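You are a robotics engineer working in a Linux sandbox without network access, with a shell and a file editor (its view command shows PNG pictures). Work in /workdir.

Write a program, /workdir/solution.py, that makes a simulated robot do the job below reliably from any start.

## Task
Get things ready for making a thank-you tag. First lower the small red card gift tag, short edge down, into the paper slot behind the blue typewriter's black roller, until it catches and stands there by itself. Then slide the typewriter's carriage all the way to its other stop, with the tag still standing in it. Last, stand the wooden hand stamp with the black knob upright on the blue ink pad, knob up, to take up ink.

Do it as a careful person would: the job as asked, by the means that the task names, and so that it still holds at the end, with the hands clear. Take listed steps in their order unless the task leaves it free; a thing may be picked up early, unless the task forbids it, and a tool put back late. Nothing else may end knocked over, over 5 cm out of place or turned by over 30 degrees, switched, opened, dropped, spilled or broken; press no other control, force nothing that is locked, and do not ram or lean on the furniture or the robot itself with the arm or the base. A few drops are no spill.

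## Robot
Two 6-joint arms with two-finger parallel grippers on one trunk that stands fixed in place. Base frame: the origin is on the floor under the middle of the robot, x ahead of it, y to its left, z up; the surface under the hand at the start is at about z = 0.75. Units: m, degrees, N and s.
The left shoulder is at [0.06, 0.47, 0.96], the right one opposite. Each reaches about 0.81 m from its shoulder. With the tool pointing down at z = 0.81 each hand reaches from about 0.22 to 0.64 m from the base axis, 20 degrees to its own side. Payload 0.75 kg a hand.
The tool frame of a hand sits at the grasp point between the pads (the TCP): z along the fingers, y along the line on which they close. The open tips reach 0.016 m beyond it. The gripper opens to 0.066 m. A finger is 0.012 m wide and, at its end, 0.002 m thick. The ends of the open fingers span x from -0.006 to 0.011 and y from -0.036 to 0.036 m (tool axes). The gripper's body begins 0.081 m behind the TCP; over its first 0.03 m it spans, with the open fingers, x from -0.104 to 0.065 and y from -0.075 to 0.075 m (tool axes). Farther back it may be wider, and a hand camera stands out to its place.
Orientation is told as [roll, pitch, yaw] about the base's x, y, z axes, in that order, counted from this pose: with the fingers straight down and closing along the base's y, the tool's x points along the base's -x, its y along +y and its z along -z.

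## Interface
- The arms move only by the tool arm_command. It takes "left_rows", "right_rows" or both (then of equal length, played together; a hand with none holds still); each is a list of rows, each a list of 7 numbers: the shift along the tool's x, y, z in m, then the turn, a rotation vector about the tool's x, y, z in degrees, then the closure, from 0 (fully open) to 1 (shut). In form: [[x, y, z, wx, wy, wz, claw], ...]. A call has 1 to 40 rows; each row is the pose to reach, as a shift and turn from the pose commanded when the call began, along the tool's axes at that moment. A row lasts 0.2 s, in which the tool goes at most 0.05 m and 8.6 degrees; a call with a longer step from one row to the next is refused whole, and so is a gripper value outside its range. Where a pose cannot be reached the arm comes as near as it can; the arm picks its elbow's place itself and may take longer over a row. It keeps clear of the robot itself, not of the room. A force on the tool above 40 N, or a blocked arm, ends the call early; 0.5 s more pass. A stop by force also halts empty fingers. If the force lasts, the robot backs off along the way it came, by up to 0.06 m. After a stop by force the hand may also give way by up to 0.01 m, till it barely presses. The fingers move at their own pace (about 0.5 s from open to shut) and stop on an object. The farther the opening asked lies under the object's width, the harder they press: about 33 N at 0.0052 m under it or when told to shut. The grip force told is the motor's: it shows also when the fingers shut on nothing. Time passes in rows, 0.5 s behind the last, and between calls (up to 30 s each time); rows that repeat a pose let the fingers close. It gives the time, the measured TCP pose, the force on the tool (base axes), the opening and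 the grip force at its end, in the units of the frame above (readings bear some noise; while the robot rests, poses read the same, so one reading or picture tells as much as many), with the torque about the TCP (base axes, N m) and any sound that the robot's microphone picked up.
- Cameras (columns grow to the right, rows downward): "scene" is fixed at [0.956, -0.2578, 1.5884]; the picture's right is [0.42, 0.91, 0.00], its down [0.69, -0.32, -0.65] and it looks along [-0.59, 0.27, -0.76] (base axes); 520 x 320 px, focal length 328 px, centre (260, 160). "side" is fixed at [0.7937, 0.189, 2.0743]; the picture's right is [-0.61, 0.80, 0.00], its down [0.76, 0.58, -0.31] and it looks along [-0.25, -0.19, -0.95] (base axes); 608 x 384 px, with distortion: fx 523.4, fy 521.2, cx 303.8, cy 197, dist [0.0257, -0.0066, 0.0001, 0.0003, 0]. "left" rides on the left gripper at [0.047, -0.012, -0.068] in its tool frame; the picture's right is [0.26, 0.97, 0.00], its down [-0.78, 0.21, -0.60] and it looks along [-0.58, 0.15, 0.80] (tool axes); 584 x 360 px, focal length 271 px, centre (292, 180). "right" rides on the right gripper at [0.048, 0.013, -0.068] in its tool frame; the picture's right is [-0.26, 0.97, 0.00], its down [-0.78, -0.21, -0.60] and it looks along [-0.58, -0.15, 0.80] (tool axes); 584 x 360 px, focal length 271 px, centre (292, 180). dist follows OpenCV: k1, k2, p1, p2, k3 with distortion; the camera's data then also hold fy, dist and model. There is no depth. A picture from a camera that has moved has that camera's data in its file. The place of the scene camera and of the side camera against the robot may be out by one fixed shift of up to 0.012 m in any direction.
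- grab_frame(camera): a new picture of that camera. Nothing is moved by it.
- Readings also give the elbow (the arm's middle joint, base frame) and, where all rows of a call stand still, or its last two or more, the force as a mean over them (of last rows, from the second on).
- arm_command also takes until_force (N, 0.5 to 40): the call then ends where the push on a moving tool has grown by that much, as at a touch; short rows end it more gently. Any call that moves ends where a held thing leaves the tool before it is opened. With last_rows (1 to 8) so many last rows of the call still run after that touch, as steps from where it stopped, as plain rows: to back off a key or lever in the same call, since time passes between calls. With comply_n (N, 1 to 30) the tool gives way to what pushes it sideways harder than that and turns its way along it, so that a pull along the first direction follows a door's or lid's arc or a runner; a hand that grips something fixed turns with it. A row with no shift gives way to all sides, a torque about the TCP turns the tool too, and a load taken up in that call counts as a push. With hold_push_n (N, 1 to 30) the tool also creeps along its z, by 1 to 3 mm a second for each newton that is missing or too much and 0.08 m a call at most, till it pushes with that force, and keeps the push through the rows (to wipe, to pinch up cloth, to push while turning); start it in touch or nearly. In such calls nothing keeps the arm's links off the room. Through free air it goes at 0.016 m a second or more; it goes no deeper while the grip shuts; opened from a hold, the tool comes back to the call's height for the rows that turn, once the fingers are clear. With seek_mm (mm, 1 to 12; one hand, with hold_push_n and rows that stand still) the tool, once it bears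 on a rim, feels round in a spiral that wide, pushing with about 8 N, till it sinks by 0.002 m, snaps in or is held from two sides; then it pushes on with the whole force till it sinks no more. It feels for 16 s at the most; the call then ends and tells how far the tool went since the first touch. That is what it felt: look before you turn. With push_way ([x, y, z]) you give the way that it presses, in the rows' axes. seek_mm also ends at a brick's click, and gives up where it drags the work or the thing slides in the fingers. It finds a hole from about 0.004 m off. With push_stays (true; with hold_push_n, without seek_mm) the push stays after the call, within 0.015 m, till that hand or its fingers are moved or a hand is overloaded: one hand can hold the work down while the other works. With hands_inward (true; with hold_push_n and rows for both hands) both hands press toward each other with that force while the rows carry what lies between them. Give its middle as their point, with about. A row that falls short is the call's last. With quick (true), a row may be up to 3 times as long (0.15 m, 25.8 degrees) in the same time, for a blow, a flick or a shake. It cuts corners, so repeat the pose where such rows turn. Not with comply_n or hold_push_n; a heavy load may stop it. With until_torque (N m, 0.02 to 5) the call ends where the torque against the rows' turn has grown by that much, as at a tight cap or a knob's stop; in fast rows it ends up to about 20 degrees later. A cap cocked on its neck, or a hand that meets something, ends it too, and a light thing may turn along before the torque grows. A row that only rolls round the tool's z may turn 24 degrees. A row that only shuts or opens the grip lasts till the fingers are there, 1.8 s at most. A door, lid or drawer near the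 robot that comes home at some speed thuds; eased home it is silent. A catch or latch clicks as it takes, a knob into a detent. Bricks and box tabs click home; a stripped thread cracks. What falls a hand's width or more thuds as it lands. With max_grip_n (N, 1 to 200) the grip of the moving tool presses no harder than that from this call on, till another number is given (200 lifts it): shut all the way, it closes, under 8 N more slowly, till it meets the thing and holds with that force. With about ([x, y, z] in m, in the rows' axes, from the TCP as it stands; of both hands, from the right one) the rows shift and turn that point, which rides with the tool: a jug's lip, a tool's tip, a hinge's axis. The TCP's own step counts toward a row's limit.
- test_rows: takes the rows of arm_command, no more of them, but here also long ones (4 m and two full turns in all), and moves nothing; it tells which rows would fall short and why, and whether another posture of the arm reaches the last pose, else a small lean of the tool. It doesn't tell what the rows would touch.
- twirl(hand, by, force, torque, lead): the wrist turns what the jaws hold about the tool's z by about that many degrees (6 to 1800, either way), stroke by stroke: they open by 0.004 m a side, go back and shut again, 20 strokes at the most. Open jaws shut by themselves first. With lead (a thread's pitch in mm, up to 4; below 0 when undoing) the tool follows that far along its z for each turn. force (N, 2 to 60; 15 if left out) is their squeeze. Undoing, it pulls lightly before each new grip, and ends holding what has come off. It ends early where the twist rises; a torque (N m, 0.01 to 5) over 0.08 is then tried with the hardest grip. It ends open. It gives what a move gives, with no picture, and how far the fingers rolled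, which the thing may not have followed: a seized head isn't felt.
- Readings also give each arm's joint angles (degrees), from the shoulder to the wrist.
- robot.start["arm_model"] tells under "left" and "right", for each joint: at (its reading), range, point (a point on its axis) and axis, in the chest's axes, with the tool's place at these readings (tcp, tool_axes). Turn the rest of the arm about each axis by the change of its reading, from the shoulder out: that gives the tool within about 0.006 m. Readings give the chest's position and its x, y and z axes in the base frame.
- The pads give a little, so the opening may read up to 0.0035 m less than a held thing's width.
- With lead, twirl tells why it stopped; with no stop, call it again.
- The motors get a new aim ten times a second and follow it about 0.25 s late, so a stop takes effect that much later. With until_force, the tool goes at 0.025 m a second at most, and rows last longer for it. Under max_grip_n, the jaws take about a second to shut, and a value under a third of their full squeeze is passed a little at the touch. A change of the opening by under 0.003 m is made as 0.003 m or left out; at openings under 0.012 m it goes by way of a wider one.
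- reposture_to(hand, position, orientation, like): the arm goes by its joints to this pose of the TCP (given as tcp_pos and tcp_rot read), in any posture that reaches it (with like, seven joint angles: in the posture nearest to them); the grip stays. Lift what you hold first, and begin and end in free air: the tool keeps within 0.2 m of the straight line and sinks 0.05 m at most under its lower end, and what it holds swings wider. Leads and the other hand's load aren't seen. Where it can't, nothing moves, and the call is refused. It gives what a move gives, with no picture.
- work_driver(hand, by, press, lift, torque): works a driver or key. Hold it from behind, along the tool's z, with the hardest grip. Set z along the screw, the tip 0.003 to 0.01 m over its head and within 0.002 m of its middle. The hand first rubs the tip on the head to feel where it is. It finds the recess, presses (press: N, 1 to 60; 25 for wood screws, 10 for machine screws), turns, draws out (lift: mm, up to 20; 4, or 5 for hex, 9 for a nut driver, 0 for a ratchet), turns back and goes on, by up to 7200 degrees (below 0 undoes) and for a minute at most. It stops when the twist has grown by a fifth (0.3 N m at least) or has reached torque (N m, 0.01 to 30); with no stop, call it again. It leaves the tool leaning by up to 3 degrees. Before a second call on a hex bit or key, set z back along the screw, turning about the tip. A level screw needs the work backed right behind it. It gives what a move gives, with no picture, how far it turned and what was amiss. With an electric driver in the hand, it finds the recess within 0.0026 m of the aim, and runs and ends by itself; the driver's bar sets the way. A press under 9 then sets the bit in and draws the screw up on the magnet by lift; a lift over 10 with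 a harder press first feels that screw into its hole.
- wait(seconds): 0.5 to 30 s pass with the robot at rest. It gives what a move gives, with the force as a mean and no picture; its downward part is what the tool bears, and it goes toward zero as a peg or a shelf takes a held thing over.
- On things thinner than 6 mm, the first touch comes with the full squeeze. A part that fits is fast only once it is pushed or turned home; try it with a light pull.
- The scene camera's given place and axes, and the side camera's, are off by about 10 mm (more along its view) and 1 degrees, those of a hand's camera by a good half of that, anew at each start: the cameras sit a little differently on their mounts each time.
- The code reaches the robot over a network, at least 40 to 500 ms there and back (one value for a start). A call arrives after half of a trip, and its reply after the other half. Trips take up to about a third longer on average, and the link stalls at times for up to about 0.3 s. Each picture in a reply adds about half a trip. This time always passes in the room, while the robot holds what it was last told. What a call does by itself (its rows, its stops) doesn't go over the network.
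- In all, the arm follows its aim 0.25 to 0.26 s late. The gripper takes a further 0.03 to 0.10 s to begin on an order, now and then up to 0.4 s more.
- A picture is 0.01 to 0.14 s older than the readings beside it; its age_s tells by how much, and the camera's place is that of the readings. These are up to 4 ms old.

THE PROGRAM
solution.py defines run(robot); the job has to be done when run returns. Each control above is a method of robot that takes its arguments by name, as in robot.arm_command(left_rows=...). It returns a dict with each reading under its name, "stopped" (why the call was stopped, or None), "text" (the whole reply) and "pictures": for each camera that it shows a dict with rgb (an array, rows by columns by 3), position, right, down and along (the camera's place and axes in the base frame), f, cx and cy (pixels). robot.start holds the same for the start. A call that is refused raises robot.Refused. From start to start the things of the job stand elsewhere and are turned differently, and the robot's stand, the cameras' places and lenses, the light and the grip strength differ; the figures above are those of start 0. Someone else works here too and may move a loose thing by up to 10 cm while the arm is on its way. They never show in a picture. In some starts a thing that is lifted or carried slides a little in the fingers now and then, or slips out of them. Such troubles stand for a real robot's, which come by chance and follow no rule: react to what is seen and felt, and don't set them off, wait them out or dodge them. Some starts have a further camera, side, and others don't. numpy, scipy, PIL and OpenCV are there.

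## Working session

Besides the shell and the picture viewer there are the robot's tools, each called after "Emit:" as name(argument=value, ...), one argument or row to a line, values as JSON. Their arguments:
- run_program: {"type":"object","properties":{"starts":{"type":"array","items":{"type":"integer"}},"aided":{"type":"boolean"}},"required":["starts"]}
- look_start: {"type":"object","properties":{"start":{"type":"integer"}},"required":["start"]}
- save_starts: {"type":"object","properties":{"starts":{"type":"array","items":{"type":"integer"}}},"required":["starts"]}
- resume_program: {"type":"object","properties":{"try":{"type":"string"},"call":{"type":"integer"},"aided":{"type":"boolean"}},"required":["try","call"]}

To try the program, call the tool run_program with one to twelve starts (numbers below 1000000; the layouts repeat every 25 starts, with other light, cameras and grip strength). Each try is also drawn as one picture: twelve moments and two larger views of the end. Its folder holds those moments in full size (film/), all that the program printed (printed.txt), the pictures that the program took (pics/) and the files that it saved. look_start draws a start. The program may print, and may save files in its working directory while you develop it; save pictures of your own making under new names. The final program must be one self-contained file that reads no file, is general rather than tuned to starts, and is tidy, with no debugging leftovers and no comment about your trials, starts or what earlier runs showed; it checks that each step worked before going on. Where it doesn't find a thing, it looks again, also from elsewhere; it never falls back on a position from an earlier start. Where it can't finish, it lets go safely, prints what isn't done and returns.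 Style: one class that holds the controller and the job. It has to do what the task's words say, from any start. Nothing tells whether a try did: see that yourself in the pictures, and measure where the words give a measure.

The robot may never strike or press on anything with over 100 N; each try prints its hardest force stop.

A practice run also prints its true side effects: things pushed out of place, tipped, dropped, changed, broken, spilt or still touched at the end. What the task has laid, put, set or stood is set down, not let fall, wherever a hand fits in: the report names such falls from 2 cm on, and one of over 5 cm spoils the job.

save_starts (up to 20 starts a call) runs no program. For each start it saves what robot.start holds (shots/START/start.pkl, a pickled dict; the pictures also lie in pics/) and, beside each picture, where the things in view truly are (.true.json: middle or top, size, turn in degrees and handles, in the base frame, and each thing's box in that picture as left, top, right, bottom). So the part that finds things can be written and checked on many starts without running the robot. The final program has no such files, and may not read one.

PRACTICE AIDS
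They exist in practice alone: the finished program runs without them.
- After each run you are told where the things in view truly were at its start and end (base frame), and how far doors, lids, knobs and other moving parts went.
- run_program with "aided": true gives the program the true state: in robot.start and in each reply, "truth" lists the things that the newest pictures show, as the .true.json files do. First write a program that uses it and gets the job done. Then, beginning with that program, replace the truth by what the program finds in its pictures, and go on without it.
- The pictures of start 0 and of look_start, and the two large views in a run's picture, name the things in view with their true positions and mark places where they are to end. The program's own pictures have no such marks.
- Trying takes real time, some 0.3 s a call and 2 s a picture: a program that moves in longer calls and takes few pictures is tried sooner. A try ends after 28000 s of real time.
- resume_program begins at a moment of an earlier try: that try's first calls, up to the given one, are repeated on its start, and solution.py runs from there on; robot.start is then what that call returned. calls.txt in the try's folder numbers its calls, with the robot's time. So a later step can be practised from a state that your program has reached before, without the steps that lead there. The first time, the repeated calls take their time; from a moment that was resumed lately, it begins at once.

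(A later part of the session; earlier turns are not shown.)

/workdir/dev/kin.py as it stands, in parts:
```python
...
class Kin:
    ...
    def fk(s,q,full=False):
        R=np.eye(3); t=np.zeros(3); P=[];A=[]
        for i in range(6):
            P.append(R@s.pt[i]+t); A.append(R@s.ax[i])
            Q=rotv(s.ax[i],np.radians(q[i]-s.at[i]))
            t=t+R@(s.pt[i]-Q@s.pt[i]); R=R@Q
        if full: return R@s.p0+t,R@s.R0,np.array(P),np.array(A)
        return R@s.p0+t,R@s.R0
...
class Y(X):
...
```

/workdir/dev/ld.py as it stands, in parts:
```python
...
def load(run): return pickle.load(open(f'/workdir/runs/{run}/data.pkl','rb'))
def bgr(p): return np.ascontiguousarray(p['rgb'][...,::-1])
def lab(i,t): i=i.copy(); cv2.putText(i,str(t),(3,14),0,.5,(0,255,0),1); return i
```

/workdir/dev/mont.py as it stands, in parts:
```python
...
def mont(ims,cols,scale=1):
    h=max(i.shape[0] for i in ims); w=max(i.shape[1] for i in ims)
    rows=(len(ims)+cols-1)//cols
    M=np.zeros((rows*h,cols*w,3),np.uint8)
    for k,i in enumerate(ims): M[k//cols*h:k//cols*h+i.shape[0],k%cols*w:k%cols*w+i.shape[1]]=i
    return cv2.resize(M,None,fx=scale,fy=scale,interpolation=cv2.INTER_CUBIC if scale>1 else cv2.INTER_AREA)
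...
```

```bash
cd /workdir; cat dev/base.py dev/kin.py dev/mdl.py dev/twm.py dev/twfit.py dev/ld.py solution.py
```

```text
import numpy as np, os, sys, json, pickle
from scipy.spatial.transform import Rotation as Rot
R0=np.diag([-1.,1,-1])
def rpy2R(r): return Rot.from_euler('xyz',r,degrees=True).as_matrix()@R0
def R2rpy(R): return Rot.from_matrix(R@R0).as_euler('xyz',degrees=True)
def unit(v): v=np.asarray(v,float); return v/np.linalg.norm(v)
def frame(z,y):
    z=unit(z); x=unit(np.cross(y,z)); return np.column_stack([x,np.cross(z,x),z])
class X:
    def __init__(s,robot):
        s.r=robot; s.last=robot.start; s.claw={'left':0,'right':0}; s.log=[]
    def pose(s,h): return np.array(s.last[h+'_tcp_pos']),rpy2R(s.last[h+'_tcp_rot'])
    def note(s,res,h,tag=''):
        s.last=res
        print(tag,h,'t',res['time'],res[h+'_tcp_pos'],res[h+'_tcp_rot'],'F',res[h+'_wrist_force'],'w',res[h+'_width'],res[h+'_grasp_force'],'q',res[h+'_joint angles'],res['stopped'],list(res.get('pictures',{})))
    def go(s,h,p=None,R=None,claw=None,v=0.03,w=7,hold=1,**kw):
        p0,Ra=s.pose(h)
        p=p0 if p is None else np.array(p); R=Ra if R is None else R
        if claw is not None: s.claw[h]=claw
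        d=Ra.T@(p-p0); rv=np.degrees(Rot.from_matrix(Ra.T@R).as_rotvec())
        n=int(max(1,np.ceil(np.linalg.norm(d)/v),np.ceil(np.linalg.norm(rv)/w)))
        n=min(n,40-hold)
        rows=[[*(d*min(k,n)/n),*(rv*min(k,n)/n),s.claw[h]] for k in range(1,n+1+hold)]
        res=s.r.arm_command(**{h+'_rows':[[float(a) for a in r] for r in rows]},**kw)
        s.note(res,h,'go'); return res
    def pic(s,c):
        res=s.r.grab_frame(camera=c); return res['pictures'][c]
import numpy as np, pickle
from base import *
def rotv(a,t):
    K=np.array([[0,-a[2],a[1]],[a[2],0,-a[0]],[-a[1],a[0],0]]); return np.eye(3)+np.sin(t)*K+(1-np.cos(t))*K@K
class Kin:
    def __init__(s,start,h):
        m=start['arm_model'][h]; idx=[0,1,3,4,5,6]
        s.at=np.array(m['at'])[idx]; s.rng=np.array(m['range'])[idx]
        s.pt=np.array(m['point'])[idx]+start['chest position']; s.ax=np.array([unit(m['axis'][i]) for i in idx])
        s.p0=np.array(m['tcp'])+start['chest position']; s.R0=Rot.from_matrix(np.array(m['tool_axes']).T).as_matrix()
    def fk(s,q,full=False):
        R=np.eye(3); t=np.zeros(3); P=[];A=[]
        for i in range(6):
            P.append(R@s.pt[i]+t); A.append(R@s.ax[i])
            Q=rotv(s.ax[i],np.radians(q[i]-s.at[i]))
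            t=t+R@(s.pt[i]-Q@s.pt[i]); R=R@Q
        if full: return R@s.p0+t,R@s.R0,np.array(P),np.array(A)
        return R@s.p0+t,R@s.R0
    def ik(s,p,R,q0,it=100):
        q=np.array(q0,float)
        for _ in range(it):
            pp,RR,P,A=s.fk(q,True)
            e=np.r_[p-pp,0.2*Rot.from_matrix(R@RR.T).as_rotvec()]
            if np.linalg.norm(e)<1e-5: break
            J=np.vstack([np.cross(A,pp-P).T,0.2*A.T])
            dq=np.degrees(np.linalg.solve(J.T@J+1e-5*np.eye(6),J.T@e))
            q=np.clip(q+dq*min(1,15/np.abs(dq).max()),s.rng[:,0],s.rng[:,1])
        return q,np.linalg.norm(e)
    def all(s,p,R):
        out=[]
        for q4 in(-120,-40,40,120):
            for q5 in(-60,60):
                for q6 in(-110,0,110):
                    q,e=s.ik(p,R,[20,20,90,q4,q5,q6])
                    if e<1e-3 and not any(np.abs(q-o).max()<2 for o in out): out.append(q)
        return out
def q6(q): return np.array(q)[[0,1,3,4,5,6]]
def q7(q): return [float(a) for a in (q[0],q[1],0,q[2],q[3],q[4],q[5])]
class Y(X):
    def __init__(s,robot):
        super().__init__(robot); s.K={h:Kin(st0(robot),h) for h in('left','right')}
    def q(s,h): return q6(s.last[h+'_joint angles'])
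    def jgo(s,h,p,R,like=None):
        p=np.array(p,float)
        q,e=s.K[h].ik(p,R,s.q(h) if like is None else like)
        if e>1e-3: print('unreach',p,e); return
        try: res=s.r.reposture_to(hand=h,position=p.tolist(),orientation=R2rpy(R).tolist(),like=q7(q))
        except s.r.Refused as ex: print('REFUSED',ex); return
        s.note(res,h,'jgo'); return res
def st0(robot):
    return robot.start if 'arm_model' in robot.start else pickle.load(open('/workdir/shots/8/start.pkl','rb'))
class Z(Y):
    """tracks the commanded pose"""
    def __init__(s,robot):
        super().__init__(robot); s.cmd={}; s.data=[]
    def jgo(s,h,p,R,like=None):
        p=np.array(p,float); q,e=s.K[h].ik(p,R,s.q(h) if like is None else like)
        s.last=s.r.reposture_to(hand=h,position=p.tolist(),orientation=R2rpy(R).tolist(),like=q7(q))
        s.cmd[h]=(p,R); s.rep(h,'J')
    def rep(s,h,tag):
        p,R=s.cmd[h]; q=s.q(h); qc,e=s.K[h].ik(p,R,q); pm,Rm=s.pose(h)
        qm,e=s.K[h].ik(pm,Rm,q)
        s.data.append((h,tag,s.last['time'],qc,qm,s.last[h+'_wrist_force'],s.last[h+'_torque']))
        f=lambda v,n=1:' '.join(f'{a:6.{n}f}' for a in v)
        print(tag,'cmd',f(p*1000,0),'| m-c',f((pm-p)*1000),'| dq',f(qm-qc,2),'| F',f(s.last[h+'_wrist_force'],0),s.last['stopped'] or '')
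    def cgo(s,h,p=None,R=None,d=None,claw=None,v=0.03,w=7,hold=0,**kw):
        p0,Ra=s.cmd[h]
        p=(p0 if d is None else p0+d) if p is None else np.array(p); R=Ra if R is None else R
        if claw is not None: s.claw[h]=claw
        d=Ra.T@(p-p0); rv=np.degrees(Rot.from_matrix(Ra.T@R).as_rotvec())
        n=int(max(1,np.ceil(np.linalg.norm(d)/v),np.ceil(np.linalg.norm(rv)/w)))
        n=min(n,40-hold)
        rows=[[*(d*min(k,n)/n),*(rv*min(k,n)/n),s.claw[h]] for k in range(1,n+1+hold)]
        s.last=s.r.arm_command(**{h+'_rows':[[float(a) for a in r] for r in rows]},**kw)
        s.cmd[h]=(p,R); s.rep(h,'C'); return s.last
class W(Z):
    def __init__(s,robot): super().__init__(robot); s.pics=[]
    def rep(s,h,tag):
        p,R=s.cmd[h]; q=s.q(h); qc,e=s.K[h].ik(p,R,q); pm,Rm=s.pose(h); qm,e=s.K[h].ik(pm,Rm,q)
        s.data.append((h,tag,s.last['time'],qc,qm,s.last[h+'_wrist_force'],s.last[h+'_torque']))
        if s.last['stopped']: print('STOP',s.last['stopped'])
    def pic(s,c,name=''):
        p=s.r.grab_frame(camera=c)['pictures'][c]
        s.pics.append(dict(cam=c,name=name,pic=p,read={k:v for k,v in s.last.items() if k not in('pictures','text')})); return p
    def save(s): pickle.dump(dict(pics=s.pics,data=s.data,start={k:v for k,v in s.r.start.items() if k!='pictures'}),open('data.pkl','wb'))
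from ld import *
from vis import *
import vis
COL=np.array([[90,200,220],[30,30,30],[200,150,90],[255,255,255],[80,80,230],[130,40,40],[80,140,220],[255,0,255]],np.uint8)
def classimg(v):
    m=v.maps[:7]; return np.clip(np.tensordot(m,COL[:7].astype(float),(0,0))+np.maximum(0,1-m.sum(0))[...,None]*np.array([0,140,0]),0,255).astype(np.uint8)
def draw(v,lines,sc=2,g=0.7):
    im=(255*(v.rgb[...,::-1]/255)**g).astype(np.uint8); im=cv2.resize(im,None,fx=sc,fy=sc,interpolation=cv2.INTER_CUBIC)
    for l in lines:
        px=l if isinstance(l,np.ndarray) else l.pixels
        for p in px: cv2.circle(im,tuple(int(round(a*8)) for a in (p+.5)*sc-.5),8,(0,0,255),-1,cv2.LINE_AA,3)
    return im
def toolpose(rd,h): return pose(rd[h+'_tcp_pos'],rpy2R(rd[h+'_tcp_rot']))
def nominal(h):
    s=1 if h=='right' else -1
    al=unit([-0.5769,-0.1525*s,0.8024]); r=unit([-0.2556*s,0.9668,0]); d=unit(np.cross(al,r)); r=np.cross(d,al)
    return pose([0.0475,0.0127*s,-0.067],np.column_stack([r,d,al]))
from scipy.optimize import least_squares
def shift_search(v,line,rad,step=2,d=2.5):
    g=np.arange(-rad,rad+1,step); S=np.stack(np.meshgrid(g,g),-1).reshape(-1,1,2)
    sc=(contrast(v,line,line.pixels-d*line.out+S)-contrast(v,line,line.pixels+d*line.out+S)).mean(1)
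    return S[sc.argmax(),0],sc.max()/2
def share_of(m,l):
    e=m.ids[l.edge]; a,b=m.points[e[:,0]],m.points[e[:,1]]
    return e,(((l.points-b)*(a-b)).sum(1)/((a-b)**2).sum(1))[:,None]
def sub(l,keep):
    return SimpleNamespace(**{a:getattr(l,a)[keep] for a in vars(l)})
def fingers(w,colour=OTHER):
    tip=[[a*0.0053,y,0.016] for a in(1,-1) for y in(0.0005,0.0017)]
    f=np.array(tip+[[a*x,y,-0.04] for a in(1,-1) for x,y in((0.0214,0.0046),(0.018,0.023))])
    c=np.vstack([turned(1,(0.015,-0.0524),[(0.0044,0.0111),(0.0243,0.0111)],12),box((-0.03,0.02),(0.006,0.0243),(-0.08,-0.045)),[[-0.0214,0.0056,-0.04],[-0.018,0.023,-0.04]]])
    return shape([((p+[0,w/2,0])*[1,s,1],col) for s in(1,-1) for p,col in((f,colour),(c,OTHER))])
def coarse(v,model,F,others,rad=50,rolls=(-6,-3,0,3,6),spacing=8):
    best=(-1,None)
    l=outline(v,model,F,[(model,F)]+others,spacing)
    if len(l.pixels)<10: return F,0
    c=l.pixels.mean(0); ax=unit(rays_at(v,c[None])[0]); px0=l.pixels
    for r in rolls:
        Q=pose(turn=ax*np.radians(r)); l.pixels=project(v,apply(Q@F,l.points))
        s,sc=shift_search(v,l,rad,3,3.5)
        if sc>best[0]: best=(sc,pose(turn=np.cross(ax,unit(rays_at(v,(c+s)[None])[0])))@Q@F)
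    return best[1],best[0]
def robust(r,f): return np.sign(r)*f*np.sqrt(np.log1p((r/f)**2))
def refine(v,model,F,others,reaches=(14,10,6,4,3)):
    for reach in reaches:
        l=outline(v,model,F,[(model,F)]+others,4); off,cl=find_edges(v,l,reach); g=cl>0.3
        tg=(l.pixels+off[:,None]*l.out)[g]; P=apply(F,l.points[g]); n=l.out[g]
        s=least_squares(lambda x:np.r_[robust(((project(v,apply(pose(x[:3],x[3:]),P))-tg)*n).sum(1),reach/4),x/[.01,.01,.01,.05,.05,.05]*3],np.zeros(6),max_nfev=8)
        F=pose(s.x[:3],s.x[3:])@F
    return F,np.mean((np.abs(off)<1.5)&g)
from mdl import *
P0=dict(kr=7.8,kx=-158,kz=71, bx0=-255,bx1=14,by=135,bz=15, hx0=-145,hx1=-45,hy=125,hz=92,hcx=-128,hcz=76,
 rx1=8,ry=122,rz=70, cx0=-42,cx1=12,cy=125,cz0=70,cz1=76, ex0=-40,ex1=12,ey0=112,ey1=119,ez1=116, ox=-21,oz=97,orad=16,oy=108, nr=12,ny=140,
 sy=90,sx0=-6,sx1=8,sz0=105,sz1=115, wx0=-248,wy0=113,wy1=128,wz0=30,wz1=62)
def tw_parts(p):
    g=SimpleNamespace(**{k:v/1000 for k,v in p.items()}); o=[]
    o.append((box((g.bx0,g.bx1),(-g.by,g.by),(0,g.bz),0.002),BLUE))
    o.append((np.vstack([box((g.hx0,g.hx1),(-g.hy,g.hy),(0.005,g.hcz),0.003),box((g.hcx,g.hx1),(-g.hy,g.hy),(0.005,g.hz),0.003)]),BLUE))
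    o.append((box((g.hx1-0.002,g.rx1),(-g.ry,g.ry),(0.005,g.rz)),DARK))
    o.append((box((g.cx0,g.cx1),(-g.cy,g.cy),(g.cz0,g.cz1)),DARK))
    o.append((turned(1,(g.ox,g.oz),[(-g.oy,g.orad),(g.oy,g.orad)],24),DARK))
    o.append((np.array([[x,y,z] for y in(-g.sy,g.sy) for x,z in((g.sx0,g.sz0),(g.sx1,g.sz1),(0.005,0.083),(-0.005,0.083))]),DARK))
    for s in(1,-1):
        o.append((box((g.ex0,g.ex1),(s*g.ey0,s*g.ey1),(g.cz1,g.ez1),0.001),BLUE))
        o.append((turned(1,(g.ox,g.oz),[(s*g.ey1,g.nr),(s*g.ny,g.nr)]),DARK))
        o.append((np.vstack([box((g.wx0,g.hx0),(s*g.wy0,s*g.wy1),(0.005,g.wz0),0.002),box((g.hx0-0.005,g.hx0),(s*g.wy0,s*g.wy1),(0.005,g.wz1),0.002)]),BLUE))
    for row,n in enumerate((10,10,9,7)):
        for k in range(n):
            z=0.071-0.009*row; o.append((turned(2,(-0.158-0.021*row,0.1123-0.0112*row-0.0225*k),[(z-0.0005,g.kr),(z,g.kr)],12),WHITE))
    o.append((np.array([[-0.052,.014,0.093],[-0.052,-.014,0.093],[-0.1,0.045,0.093],[-0.1,-0.045,0.093],[-.112,0,0.093],[-0.08,0,0.09]]),OTHER))
    o.append((np.vstack([box((-0.14,-0.02),(0.112,0.136),(0.118,0.126))]),OTHER))
    return o
def tw_obs():
    th,C=pickle.load(open('dev/fing.pkl','rb')); obs=[]
    for i,r in enumerate(('006_start0','006_start8','006_start24')):
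        D=load(r); S=[t for t in D['start']['truth'] if 'slot' in t['name']][0]['top']; O=pose([S[0],S[1],0.75])
        for j,p in enumerate(D['pics']):
            if not p['name'].startswith('tw'): continue
            h=p['cam']; c=C[2*i+(h=='right')]; M=pose(c[:3]/1000)@nominal(h)@pose(turn=np.radians(c[3:]))
            v=make_view(p['pic']); T=v.stated@inverse(nominal(h))
            obs.append(SimpleNamespace(v=v,h=h,M=M,T=T,O=O,F=inverse(T@M)@O,hand=[(fingers(p['read'][h+'_width']),inverse(M))],id=(r,j),q=q6(p['read'][h+'_joint angles'])))
    return obs
if __name__=='__main__':
    obs=tw_obs(); m=shape(tw_parts(P0))
    for o in obs:
        o.F,sc=coarse(o.v,m,o.F,o.hand); o.F,ok=refine(o.v,m,o.F,o.hand); print(o.id[1],round(sc,2),round(ok,2),end=' | ')
    pickle.dump((P0,[o.F for o in obs]),open('dev/tw.pkl','wb'))
    cv2.imwrite('view/a.png',mont([draw(o.v,[outline(o.v,m,o.F,[(m,o.F)]+o.hand,4)],1) for o in obs[12:24]],3))
from twm import *
from scipy.sparse import lil_matrix
def bundle(obs,P,build,free,reaches,sig=10,filt=None):
    P=dict(P); Pini=dict(P)
    for reach in reaches:
        m=shape(build(P)); L=[]
        for o in obs:
            l=outline(o.v,m,o.F,[(m,o.F)]+o.hand,4); off,cl=find_edges(o.v,l,reach); g=cl>0.3; e,sh=share_of(m,l)
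            o.ok=np.mean((np.abs(off)<1.5)&g)
            L.append((e[g],sh[g],l.pixels[g]+off[g,None]*l.out[g],l.out[g]))
        V0=m.points; dV=[]
        for k in free:
            Q=dict(P); Q[k]+=0.1; dV.append((np.vstack([p for p,_ in build(Q)])-V0)/0.1)
        dV=np.array(dV); nf=len(free); x=np.zeros(nf+6*len(obs)); f=max(reach/4,0.6)
        d0=np.array([P[k]-Pini[k] for k in free])
        for it in range(4):
            H=np.zeros((len(x),len(x))); b=np.zeros(len(x)); allr=[]
            for i,(o,(e,sh,tg,n)) in enumerate(zip(obs,L)):
                idx=np.r_[np.arange(nf),nf+6*i+np.arange(6)]
                def r(y):
                    V=V0+np.tensordot(y[:nf],dV,1); X=V[e[:,0]]*sh+V[e[:,1]]*(1-sh)
                    return ((project(o.v,apply(pose(y[nf:nf+3]/1000,y[nf+3:]/100)@o.F,X))-tg)*n).sum(1)
                y=x[idx]; r0=r(y); J=np.array([(r(y+1e-3*u)-r0)/1e-3 for u in np.eye(len(y))]).T
                w=1/(1+(r0/f)**2); H[np.ix_(idx,idx)]+=J.T@(J*w[:,None]); b[idx]-=J.T@(w*r0); allr.append(r0)
            H[np.arange(nf),np.arange(nf)]+=25/sig**2; b[:nf]-=25/sig**2*(x[:nf]+d0); H+=np.eye(len(x))*0.05
            x+=np.linalg.solve(H,b)
        for k,d in zip(free,x): P[k]=round(float(P[k]+d),2)
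        for i,o in enumerate(obs): y=x[nf+6*i:nf+6*i+6]; o.F=pose(y[:3]/1000,y[3:]/100)@o.F
        print(reach,'med',np.median(np.abs(np.concatenate(allr))).round(2),'ok',np.mean([o.ok for o in obs]).round(2))
    return P
if __name__=='__main__':
    obs=tw_obs(); P=dict(P0,hy=137,by=146,ey0=128,ey1=135,ny=156,oy=124,cy=138,ry=135,wy0=126,wy1=138,ex0=-44,ex1=10,ox=-24)
    m=shape(tw_parts(P))
    for o in obs:
        o.F,sc=coarse(o.v,m,o.F,o.hand); o.F,o.ok=refine(o.v,m,o.F,o.hand)
    free=[k for k in P if k not in('kx','kz')]
    P=bundle(obs,P,tw_parts,free,(14,10,8)); m=shape(tw_parts(P))
    for o,o2 in zip(obs,tw_obs()):
        F,sc=coarse(o.v,m,o2.F,o.hand); F,ok=refine(o.v,m,F,o.hand); o.F,o.ok=refine(o.v,m,o.F,o.hand)
        if ok>o.ok: o.F,o.ok=F,ok
    P=bundle(obs,P,tw_parts,free,(10,8,5,3,3)); m=shape(tw_parts(P)); print(P)
    print([(o.id[1],float(round(o.ok,2))) for o in obs])
    pickle.dump((P,[o.F for o in obs]),open('dev/tw.pkl','wb'))
    cv2.imwrite('view/a.png',mont([draw(o.v,[outline(o.v,m,o.F,[(m,o.F)]+o.hand,4)],1) for o in obs[12:24]],3))
import sys; sys.path.insert(0,'/workdir/dev')
from kin import *
import cv2
from mont import mont
def load(run): return pickle.load(open(f'/workdir/runs/{run}/data.pkl','rb'))
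def bgr(p): return np.ascontiguousarray(p['rgb'][...,::-1])
def lab(i,t): i=i.copy(); cv2.putText(i,str(t),(3,14),0,.5,(0,255,0),1); return i
import sys; sys.path.insert(0,'/workdir/dev')
from kin import *
def run(robot):
    x=W(robot); h='right'
    T={t['name']:t for t in robot.start['truth']}
    S=np.array(T['typewriter paper slot']['top']); G=np.array(T['gift tag']['centre'])
    def A(a,up): a=np.radians(a); return frame([0,np.sin(a),-np.cos(a)],[up,0,0])
    x.jgo('left',[0.36,0.52,0.93],rpy2R([0,15,0]))
    x.jgo(h,[0.42,-0.42,0.93],rpy2R([0,15,0]),[10,10,100,0,70,10])
    for c in(0,0.35,0.7,1):
        for hh in('left','right'):
            x.cgo(hh,claw=c,hold=3); x.pic(hh,'fingers')
    x.cgo(h,claw=0,hold=3); x.cgo('left',claw=0,hold=3)
    x.cgo(h,G+[-0.05,0,0.10],rpy2R([0,10,0])); x.pic(h,'tag')
    x.cgo(h,S+[-0.14,-0.05,0.16],rpy2R([0,10,0])); x.pic(h,'tw')
    x.jgo(h,S+[-0.03,-0.04,0.16],A(40,1),[32,34,73,46,56,101]); x.pic(h,'tw')
    x.cgo(h,S+[0.0,-0.01,0.14],A(40,1)); x.pic(h,'tw')
    x.cgo(h,claw=1,hold=3); x.pic(h,'twc')
    x.cgo(h,S+[0.0,-0.01,0.10],A(40,1)); x.pic(h,'twc')
    x.cgo(h,S+[0.0,-0.07,0.10],A(30,1),claw=0,hold=3); x.pic(h,'tw')
    x.cgo(h,S+[0.0,-0.14,0.10],A(45,1)); x.pic(h,'tw')
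    x.cgo(h,S+[-0.06,-0.05,0.12],A(55,1)); x.pic(h,'tw')
    x.cgo(h,S+[0.04,-0.06,0.12],A(55,1)); x.pic(h,'tw')
    x.cgo(h,S+[-0.05,-0.25,0.15],A(45,1))
    x.jgo('left',S+[-0.10,0.20,0.14],frame([0,-0.3,-1],[1,0,0])); x.pic('left','tw')
    x.cgo('left',S+[-0.06,0.17,0.10],frame([0,-0.5,-1],[1,0,0])); x.pic('left','tw')
    x.cgo('left',S+[-0.04,0.28,0.08],frame([0,-0.5,-1],[1,0,0])); x.pic('left','tw')
    x.save()
```

View /workdir/start0/pics/000_scene.png

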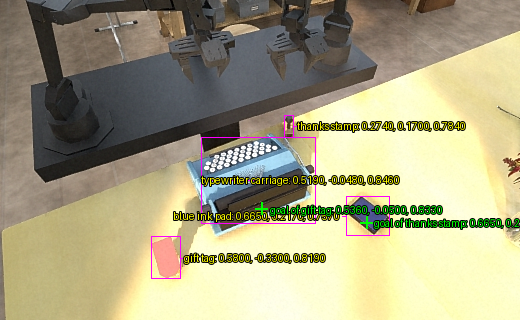

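```bash
cd /workdir; python -c "
import json
for t in json.load(open('shots/8/pics/'+sorted(__import__('os').listdir('shots/8/pics'))[-1])) if False else []: pass
import pickle,os
print(os.listdir('shots/8/pics'))
import sys; sys.path.insert(0,'dev')
from ld import *
D=load('006_start8')
for t in D['start']['truth']: print(t)
cv2.imwrite('view/a.png',mont([lab(bgr(p['pic']),i) for i,p in enumerate(D['pics']) if i in (8,9,10,13,15,20)],2))
"; cat dev/fric.py; cat dev/mont.py; cat dev/tab.py; python dev/tab.py | head -30
```

```text
['000_scene.png', '000_left.json', '000_left.png', '000_side.true.json', '000_scene.json', '000_scene.true.json', '000_right.true.json', '000_right.png', '000_left.true.json', '000_side.json', '000_right.json', '000_side.png']
{'name': 'gift tag', 'centre': [0.53, -0.33, 0.819], 'size': [0.05, 0.1, 0.002], 'yaw': -90.0, 'tilt': 0, 'foot_top_z': [0.818, 0.819]}
{'name': 'typewriter paper slot', 'top': [0.486, -0.05, 0.833], 'size': [0.146, 0.006], 'yaw': -90.0}
{'name': 'typewriter carriage', 'centre': [0.469, -0.048, 0.846], 'handles': [[0.362, 0.08, 0.874]], 'moves': 'slides', 'axis': [0.0, 1.0, 0.0], 'now': 0.0, 'shut_open': [0.0, 0.09]}
{'name': 'thanks stamp', 'centre': [0.333, 0.181, 0.784], 'size': [0.06, 0.03, 0.068], 'yaw': -110.0, 'tilt': 0, 'foot_top_z': [0.75, 0.818]}
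{'name': 'blue ink pad', 'centre': [0.519, 0.255, 0.757], 'size': [0.1, 0.075, 0.015], 'yaw': -25.0, 'tilt': 0, 'foot_top_z': [0.75, 0.765]}
{'name': 'digit 6 key', 'centre': [0.328, -0.05, 0.819], 'handles': [[0.328, -0.05, 0.821]], 'moves': 'slides', 'axis': [0.0, 0.0, -1.0], 'now': -0.0, 'shut_open': [0.0, 0.009]}
{'name': 'digit 7 key', 'centre': [0.328, -0.073, 0.819], 'handles': [[0.328, -0.073, 0.821]], 'moves': 'slides', 'axis': [0.0, 0.0, -1.0], 'now': -0.0, 'shut_open': [0.0, 0.009]}
{'name': 'digit 5 key', 'centre': [0.328, -0.028, 0.819], 'handles': [[0.328, -0.028, 0.821]], 'moves': 'slides', 'axis': [0.0, 0.0, -1.0], 'now': -0.0, 'shut_open': [0.0, 0.009]}
{'name': 'digit 8 key', 'centre': [0.328, -0.095, 0.819], 'handles': [[0.328, -0.095, 0.821]], 'moves': 'slides', 'axis': [0.0, 0.0, -1.0], 'now': -0.0, 'shut_open': [0.0, 0.009]}
{'name': 'digit 4 key', 'centre': [0.328, -0.005, 0.819], 'handles': [[0.328, -0.005, 0.821]], 'moves': 'slides', 'axis': [0.0, 0.0, -1.0], 'now': -0.0, 'shut_open': [0.0, 0.009]}
{'name': 'digit 9 key', 'centre': [0.328, -0.118, 0.819], 'handles': [[0.328, -0.118, 0.821]], 'moves': 'slides', 'axis': [0.0, 0.0, -1.0], 'now': -0.0, 'shut_open': [0.0, 0.009]}
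{'name': 'letter y key', 'centre': [0.307, -0.061, 0.81], 'handles': [[0.307, -0.061, 0.812]], 'moves': 'slides', 'axis': [0.0, 0.0, -1.0], 'now': -0.0, 'shut_open': [0.0, 0.009]}
{'name': 'letter t key', 'centre': [0.307, -0.039, 0.81], 'handles': [[0.307, -0.039, 0.812]], 'moves': 'slides', 'axis': [0.0, 0.0, -1.0], 'now': -0.0, 'shut_open': [0.0, 0.009]}
{'name': 'letter u key', 'centre': [0.307, -0.084, 0.81], 'handles': [[0.307, -0.084, 0.812]], 'moves': 'slides', 'axis': [0.0, 0.0, -1.0], 'now': -0.0, 'shut_open': [0.0, 0.009]}
{'name': 'letter r key', 'centre': [0.307, -0.016, 0.81], 'handles': [[0.307, -0.016, 0.812]], 'moves': 'slides', 'axis': [0.0, 0.0, -1.0], 'now': -0.0, 'shut_open': [0.0, 0.009]}
{'name': 'letter i key', 'centre': [0.307, -0.106, 0.81], 'handles': [[0.307, -0.106, 0.812]], 'moves': 'slides', 'axis': [0.0, 0.0, -1.0], 'now': -0.0, 'shut_open': [0.0, 0.009]}
from ld import *
import matplotlib; matplotlib.use('Agg'); import matplotlib.pyplot as plt
st=pickle.load(open('shots/8/start.pkl','rb')); K={h:Kin(st,h) for h in('left','right')}
fig,ax=plt.subplots(2,6,figsize=(20,7))
for r,c in zip(sys.argv[1:],'rgbkmc'):
    D=load(r); prev={}
    for h,tag,t,qc,qm,F,T in D['data']:
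        p,R,P,A=K[h].fk(qm,True); tau=np.cross(A,p-P)@np.array(F)+A@np.array(T)
        d=np.sign(qc-prev.get(h,qc))*(np.abs(qc-prev.get(h,qc))>0.5); prev[h]=qc
        rad=lambda X:np.hypot(X[0]-P[0][0],X[1]-P[0][1])
        for j in range(6):
            mk={1:'^',-1:'v',0:'.'}[int(d[j])]
            ax[0,j].plot(tau[j],(qm-qc)[j],c+mk,mfc='none' if h=='left' else c)
            ax[1,j].plot(rad(P[4]) if j!=2 else rad(P[4])-rad(P[2]),(qm-qc)[j],c+mk,mfc='none' if h=='left' else c)
for a in ax.ravel(): a.grid()
plt.tight_layout(); plt.savefig('view/a.png',dpi=85)
import sys,cv2,numpy as np,pickle
def mont(ims,cols,scale=1):
    h=max(i.shape[0] for i in ims); w=max(i.shape[1] for i in ims)
    rows=(len(ims)+cols-1)//cols
    M=np.zeros((rows*h,cols*w,3),np.uint8)
    for k,i in enumerate(ims): M[k//cols*h:k//cols*h+i.shape[0],k%cols*w:k%cols*w+i.shape[1]]=i
    return cv2.resize(M,None,fx=scale,fy=scale,interpolation=cv2.INTER_CUBIC if scale>1 else cv2.INTER_AREA)
if __name__=='__main__':
    out=sys.argv[1]; cols=int(sys.argv[2]); sc=float(sys.argv[3])
    ims=[]
    for f in sys.argv[4:]:
        i=cv2.imread(f); cv2.putText(i,f[-30:],(3,12),0,.4,(0,255,0),1); ims.append(i)
    cv2.imwrite(out,mont(ims,cols,sc))
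import json,glob,pickle
for s in range(40):
    T={}
    for f in glob.glob(f'shots/{s}/pics/*.true.json'):
        for t in json.load(open(f))['things']: T[t['name']]=t
    d=pickle.load(open(f'shots/{s}/start.pkl','rb'))
    print(s,list(d['pictures']), d['left_tcp_pos'],d['right_tcp_pos'],d['chest position'])
    for n,t in T.items():
        if 'key' in n: continue
        print('    ',n,{k:v for k,v in t.items() if k not in('name','box','moves')})
0 ['scene', 'right', 'left', 'side'] [0.3245, 0.1422, 1.04] [0.2756, -0.0912, 1.0686] [0.0, 0.0001, 0.9602]
     gift tag {'centre': [0.58, -0.33, 0.819], 'size': [0.05, 0.1, 0.002], 'yaw': -90.0, 'tilt': 0, 'foot_top_z': [0.818, 0.819]}
     typewriter paper slot {'top': [0.536, -0.05, 0.833], 'size': [0.146, 0.006], 'yaw': -90.0}
     typewriter carriage {'centre': [0.519, -0.048, 0.846], 'handles': [[0.412, 0.08, 0.874]], 'axis': [0.0, 1.0, 0.0], 'now': 0.0, 'shut_open': [0.0, 0.09]}
     thanks stamp {'centre': [0.274, 0.17, 0.784], 'size': [0.06, 0.03, 0.068], 'yaw': 156.0, 'tilt': 0, 'foot_top_z': [0.75, 0.818]}
     blue ink pad {'centre': [0.665, 0.217, 0.757], 'size': [0.1, 0.075, 0.015], 'yaw': 18.0, 'tilt': 0, 'foot_top_z': [0.75, 0.765]}
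1 ['scene', 'right', 'left', 'side'] [0.3388, 0.246, 1.0658] [0.2764, -0.088, 1.0767] [0.0002, 0.0001, 0.96]
     gift tag {'centre': [0.53, -0.28, 0.819], 'size': [0.05, 0.1, 0.002], 'yaw': -90.0, 'tilt': 0, 'foot_top_z': [0.818, 0.819]}
     typewriter paper slot {'top': [0.486, 0.0, 0.833], 'size': [0.146, 0.006], 'yaw': -90.0}
     typewriter carriage {'centre': [0.469, 0.002, 0.846], 'handles': [[0.362, 0.13, 0.874]], 'axis': [0.0, 1.0, 0.0], 'now': 0.0, 'shut_open': [0.0, 0.09]}
     thanks stamp {'centre': [0.422, 0.219, 0.784], 'size': [0.06, 0.03, 0.068], 'yaw': 175.0, 'tilt': 0, 'foot_top_z': [0.75, 0.818]}
     blue ink pad {'centre': [0.568, 0.219, 0.757], 'size': [0.1, 0.075, 0.015], 'yaw': 112.0, 'tilt': 0, 'foot_top_z': [0.75, 0.765]}
2 ['scene', 'right', 'left', 'side'] [0.346, 0.2355, 1.0417] [0.3388, -0.1028, 1.0387] [0.0001, -0.0001, 0.96]
     gift tag {'centre': [0.53, -0.33, 0.819], 'size': [0.05, 0.1, 0.002], 'yaw': -90.0, 'tilt': 0, 'foot_top_z': [0.818, 0.819]}
     typewriter paper slot {'top': [0.486, -0.05, 0.833], 'size': [0.146, 0.006], 'yaw': -90.0}
     typewriter carriage {'centre': [0.469, -0.048, 0.846], 'handles': [[0.362, 0.08, 0.874]], 'axis': [0.0, 1.0, 0.0], 'now': 0.0, 'shut_open': [0.0, 0.09]}
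     thanks stamp {'centre': [0.394, 0.252, 0.784], 'size': [0.06, 0.03, 0.068], 'yaw': 5.0, 'tilt': 0, 'foot_top_z': [0.75, 0.818]}
     blue ink pad {'centre': [0.546, 0.185, 0.757], 'size': [0.1, 0.075, 0.015], 'yaw': 49.0, 'tilt': 0, 'foot_top_z': [0.75, 0.765]}
3 ['scene', 'right', 'left', 'side'] [0.3605, 0.2125, 1.0405] [0.2836, -0.062, 1.0926] [0.0001, 0.0001, 0.96]
     gift tag {'centre': [0.53, -0.33, 0.819], 'size': [0.05, 0.1, 0.002], 'yaw': -90.0, 'tilt': 0, 'foot_top_z': [0.818, 0.819]}
     typewriter paper slot {'top': [0.486, -0.05, 0.833], 'size': [0.146, 0.006], 'yaw': -90.0}
     typewriter carriage {'centre': [0.469, -0.048, 0.846], 'handles': [[0.362, 0.08, 0.874]], 'axis': [0.0, 1.0, 0.0], 'now': 0.0, 'shut_open': [0.0, 0.09]}
     thanks stamp {'centre': [0.378, 0.185, 0.784], 'size': [0.06, 0.03, 0.068], 'yaw': -127.0, 'tilt': 0, 'foot_top_z': [0.75, 0.818]}
     blue ink pad {'centre': [0.562, 0.267, 0.757], 'size': [0.1, 0.075, 0.015], 'yaw': 142.0, 'tilt': 0, 'foot_top_z': [0.75, 0.765]}
4 ['scene', 'right', 'left', 'side'] [0.2885, 0.2065, 1.1464] [0.3487, -0.0616, 1.0386] [0.0002, -0.0002, 0.9602]
     gift tag {'centre': [0.53, -0.33, 0.819], 'size': [0.05, 0.1, 0.002], 'yaw': -90.0, 'tilt': 0, 'foot_top_z': [0.818, 0.819]}
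     typewriter paper slot {'top': [0.486, -0.05, 0.833], 'size': [0.146, 0.006], 'yaw': -90.0}
     typewriter carriage {'centre': [0.469, -0.048, 0.846], 'handles': [[0.362, 0.08, 0.874]], 'axis': [0.0, 1.0, 0.0], 'now': 0.0, 'shut_open': [0.0, 0.09]}
     thanks stamp {'centre': [0.325, 0.329, 0.784], 'size': [0.06, 0.03, 0.068], 'yaw': -9.0, 'tilt': 0, 'foot_top_z': [0.75, 0.818]}
     blue ink pad {'centre': [0.612, 0.247, 0.757], 'size': [0.1, 0.075, 0.015], 'yaw': -18.0, 'tilt': 0, 'foot_top_z': [0.75, 0.765]}Traceback (most recent call last):
  File "/workdir/dev/tab.py", line 10, in <module>
    print('    ',n,{k:v for k,v in t.items() if k not in('name','box','moves')})
    ~~~~~^^^^^^^^^^^^^^^^^^^^^^^^^^^^^^^^^^^^^^^^^^^^^^^^^^^^^^^^^^^^^^^^^^^^^^^
BrokenPipeError: [Errno 32] Broken pipe
```

View /workdir/view/a.png

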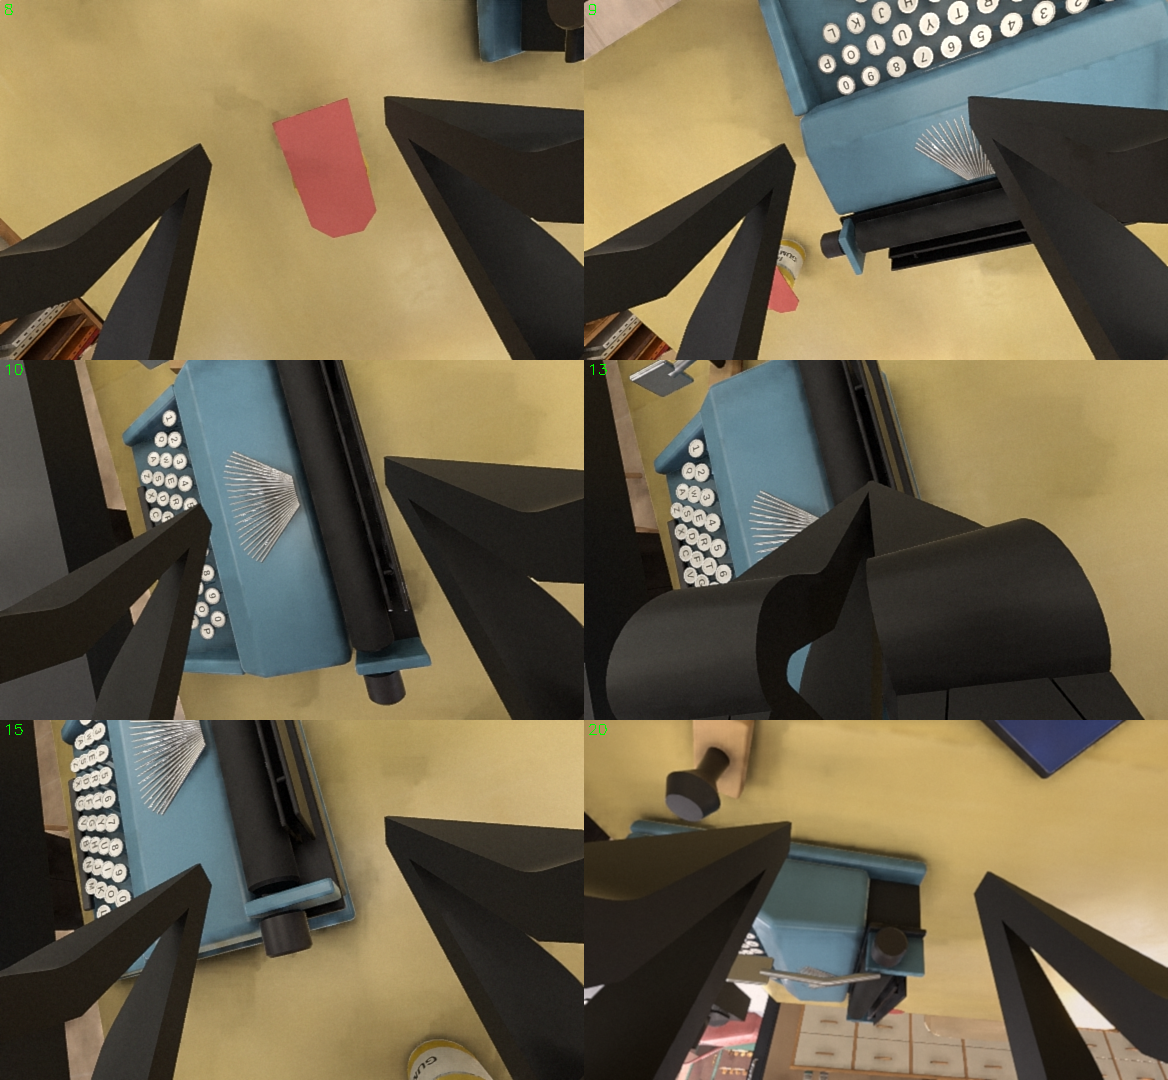

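```bash
cd /workdir; cat > dev/plot.py <<'E'
import numpy as np, cv2
def panel(series,title='',W=330,H=260,xr=None,yr=None):
    """series: list of (x,y,colour,marker)"""
    im=np.full((H,W,3),255,np.uint8)
    X=np.concatenate([np.atleast_1d(s[0]) for s in series]); Y=np.concatenate([np.atleast_1d(s[1]) for s in series])
    x0,x1=xr or (X.min(),X.max()); y0,y1=yr or (Y.min(),Y.max()); x1+=1e-9;y1+=1e-9
    fx=lambda x:int(38+(x-x0)/(x1-x0)*(W-50)); fy=lambda y:int(H-22-(y-y0)/(y1-y0)*(H-42))
    def ticks(a,b):
        s=10**np.floor(np.log10((b-a)/3)); s*=next(k for k in(1,2,5,10) if (b-a)/(s*k)<=7); return np.arange(np.ceil(a/s),np.floor(b/s)+1)*s
    for t in ticks(x0,x1): cv2.line(im,(fx(t),15),(fx(t),H-18),(220,220,220)); cv2.putText(im,f'{t:g}',(fx(t)-10,H-5),0,.35,(0,0,0))
    for t in ticks(y0,y1): cv2.line(im,(34,fy(t)),(W,fy(t)),(220,220,220)); cv2.putText(im,f'{t:.3g}',(0,fy(t)+4),0,.35,(0,0,0))
    for x,y,c,m in series:
        P=[(fx(a),fy(b)) for a,b in zip(np.atleast_1d(x),np.atleast_1d(y))]
        if m=='-': cv2.polylines(im,[np.array(P)],False,c,1,cv2.LINE_AA)
        else:
            for p in P: cv2.drawMarker(im,p,c,{'^':cv2.MARKER_TRIANGLE_UP,'v':cv2.MARKER_TRIANGLE_DOWN,'.':cv2.MARKER_CROSS}[m],6 if m!='.' else 3)
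    cv2.putText(im,title,(40,12),0,.45,(0,0,0)); return im
CS=[(0,0,220),(0,150,0),(220,0,0),(0,0,0),(200,0,200),(160,160,0),(0,140,220),(120,120,120)]*4
E
cat > dev/fric.py <<'E'
from ld import *
from plot import *
st=pickle.load(open('shots/8/start.pkl','rb')); K={h:Kin(st,h) for h in('left','right')}
S=[[[] for j in range(6)] for _ in range(2)]
for r,c in zip(sys.argv[1:],CS):
    D=load(r); prev={}
    for h,tag,t,qc,qm,F,T in D['data']:
        p,R,P,A=K[h].fk(qm,True); tau=np.cross(A,p-P)@np.array(F)+A@np.array(T)
        d=np.sign(qc-prev.get(h,qc))*(np.abs(qc-prev.get(h,qc))>0.5); prev[h]=qc
        rad=lambda X:np.hypot(X[0]-P[0][0],X[1]-P[0][1])
        if h=='left': continue
        for j in range(6):
            mk={1:'^',-1:'v',0:'.'}[int(d[j])]
            S[0][j].append((tau[j],(qm-qc)[j],c,mk))
            S[1][j].append((rad(P[4]) if j!=2 else rad(P[4])-rad(P[2]),(qm-qc)[j],c,mk))
cv2.imwrite('view/b.png',mont([panel(S[i][j],f'J{j+1} dq vs '+('tau','reach')[i]) for i in range(2) for j in range(6)],3))
E
python dev/fric.py 006_start0 006_start8 006_start24
```

```text
(no output)
```

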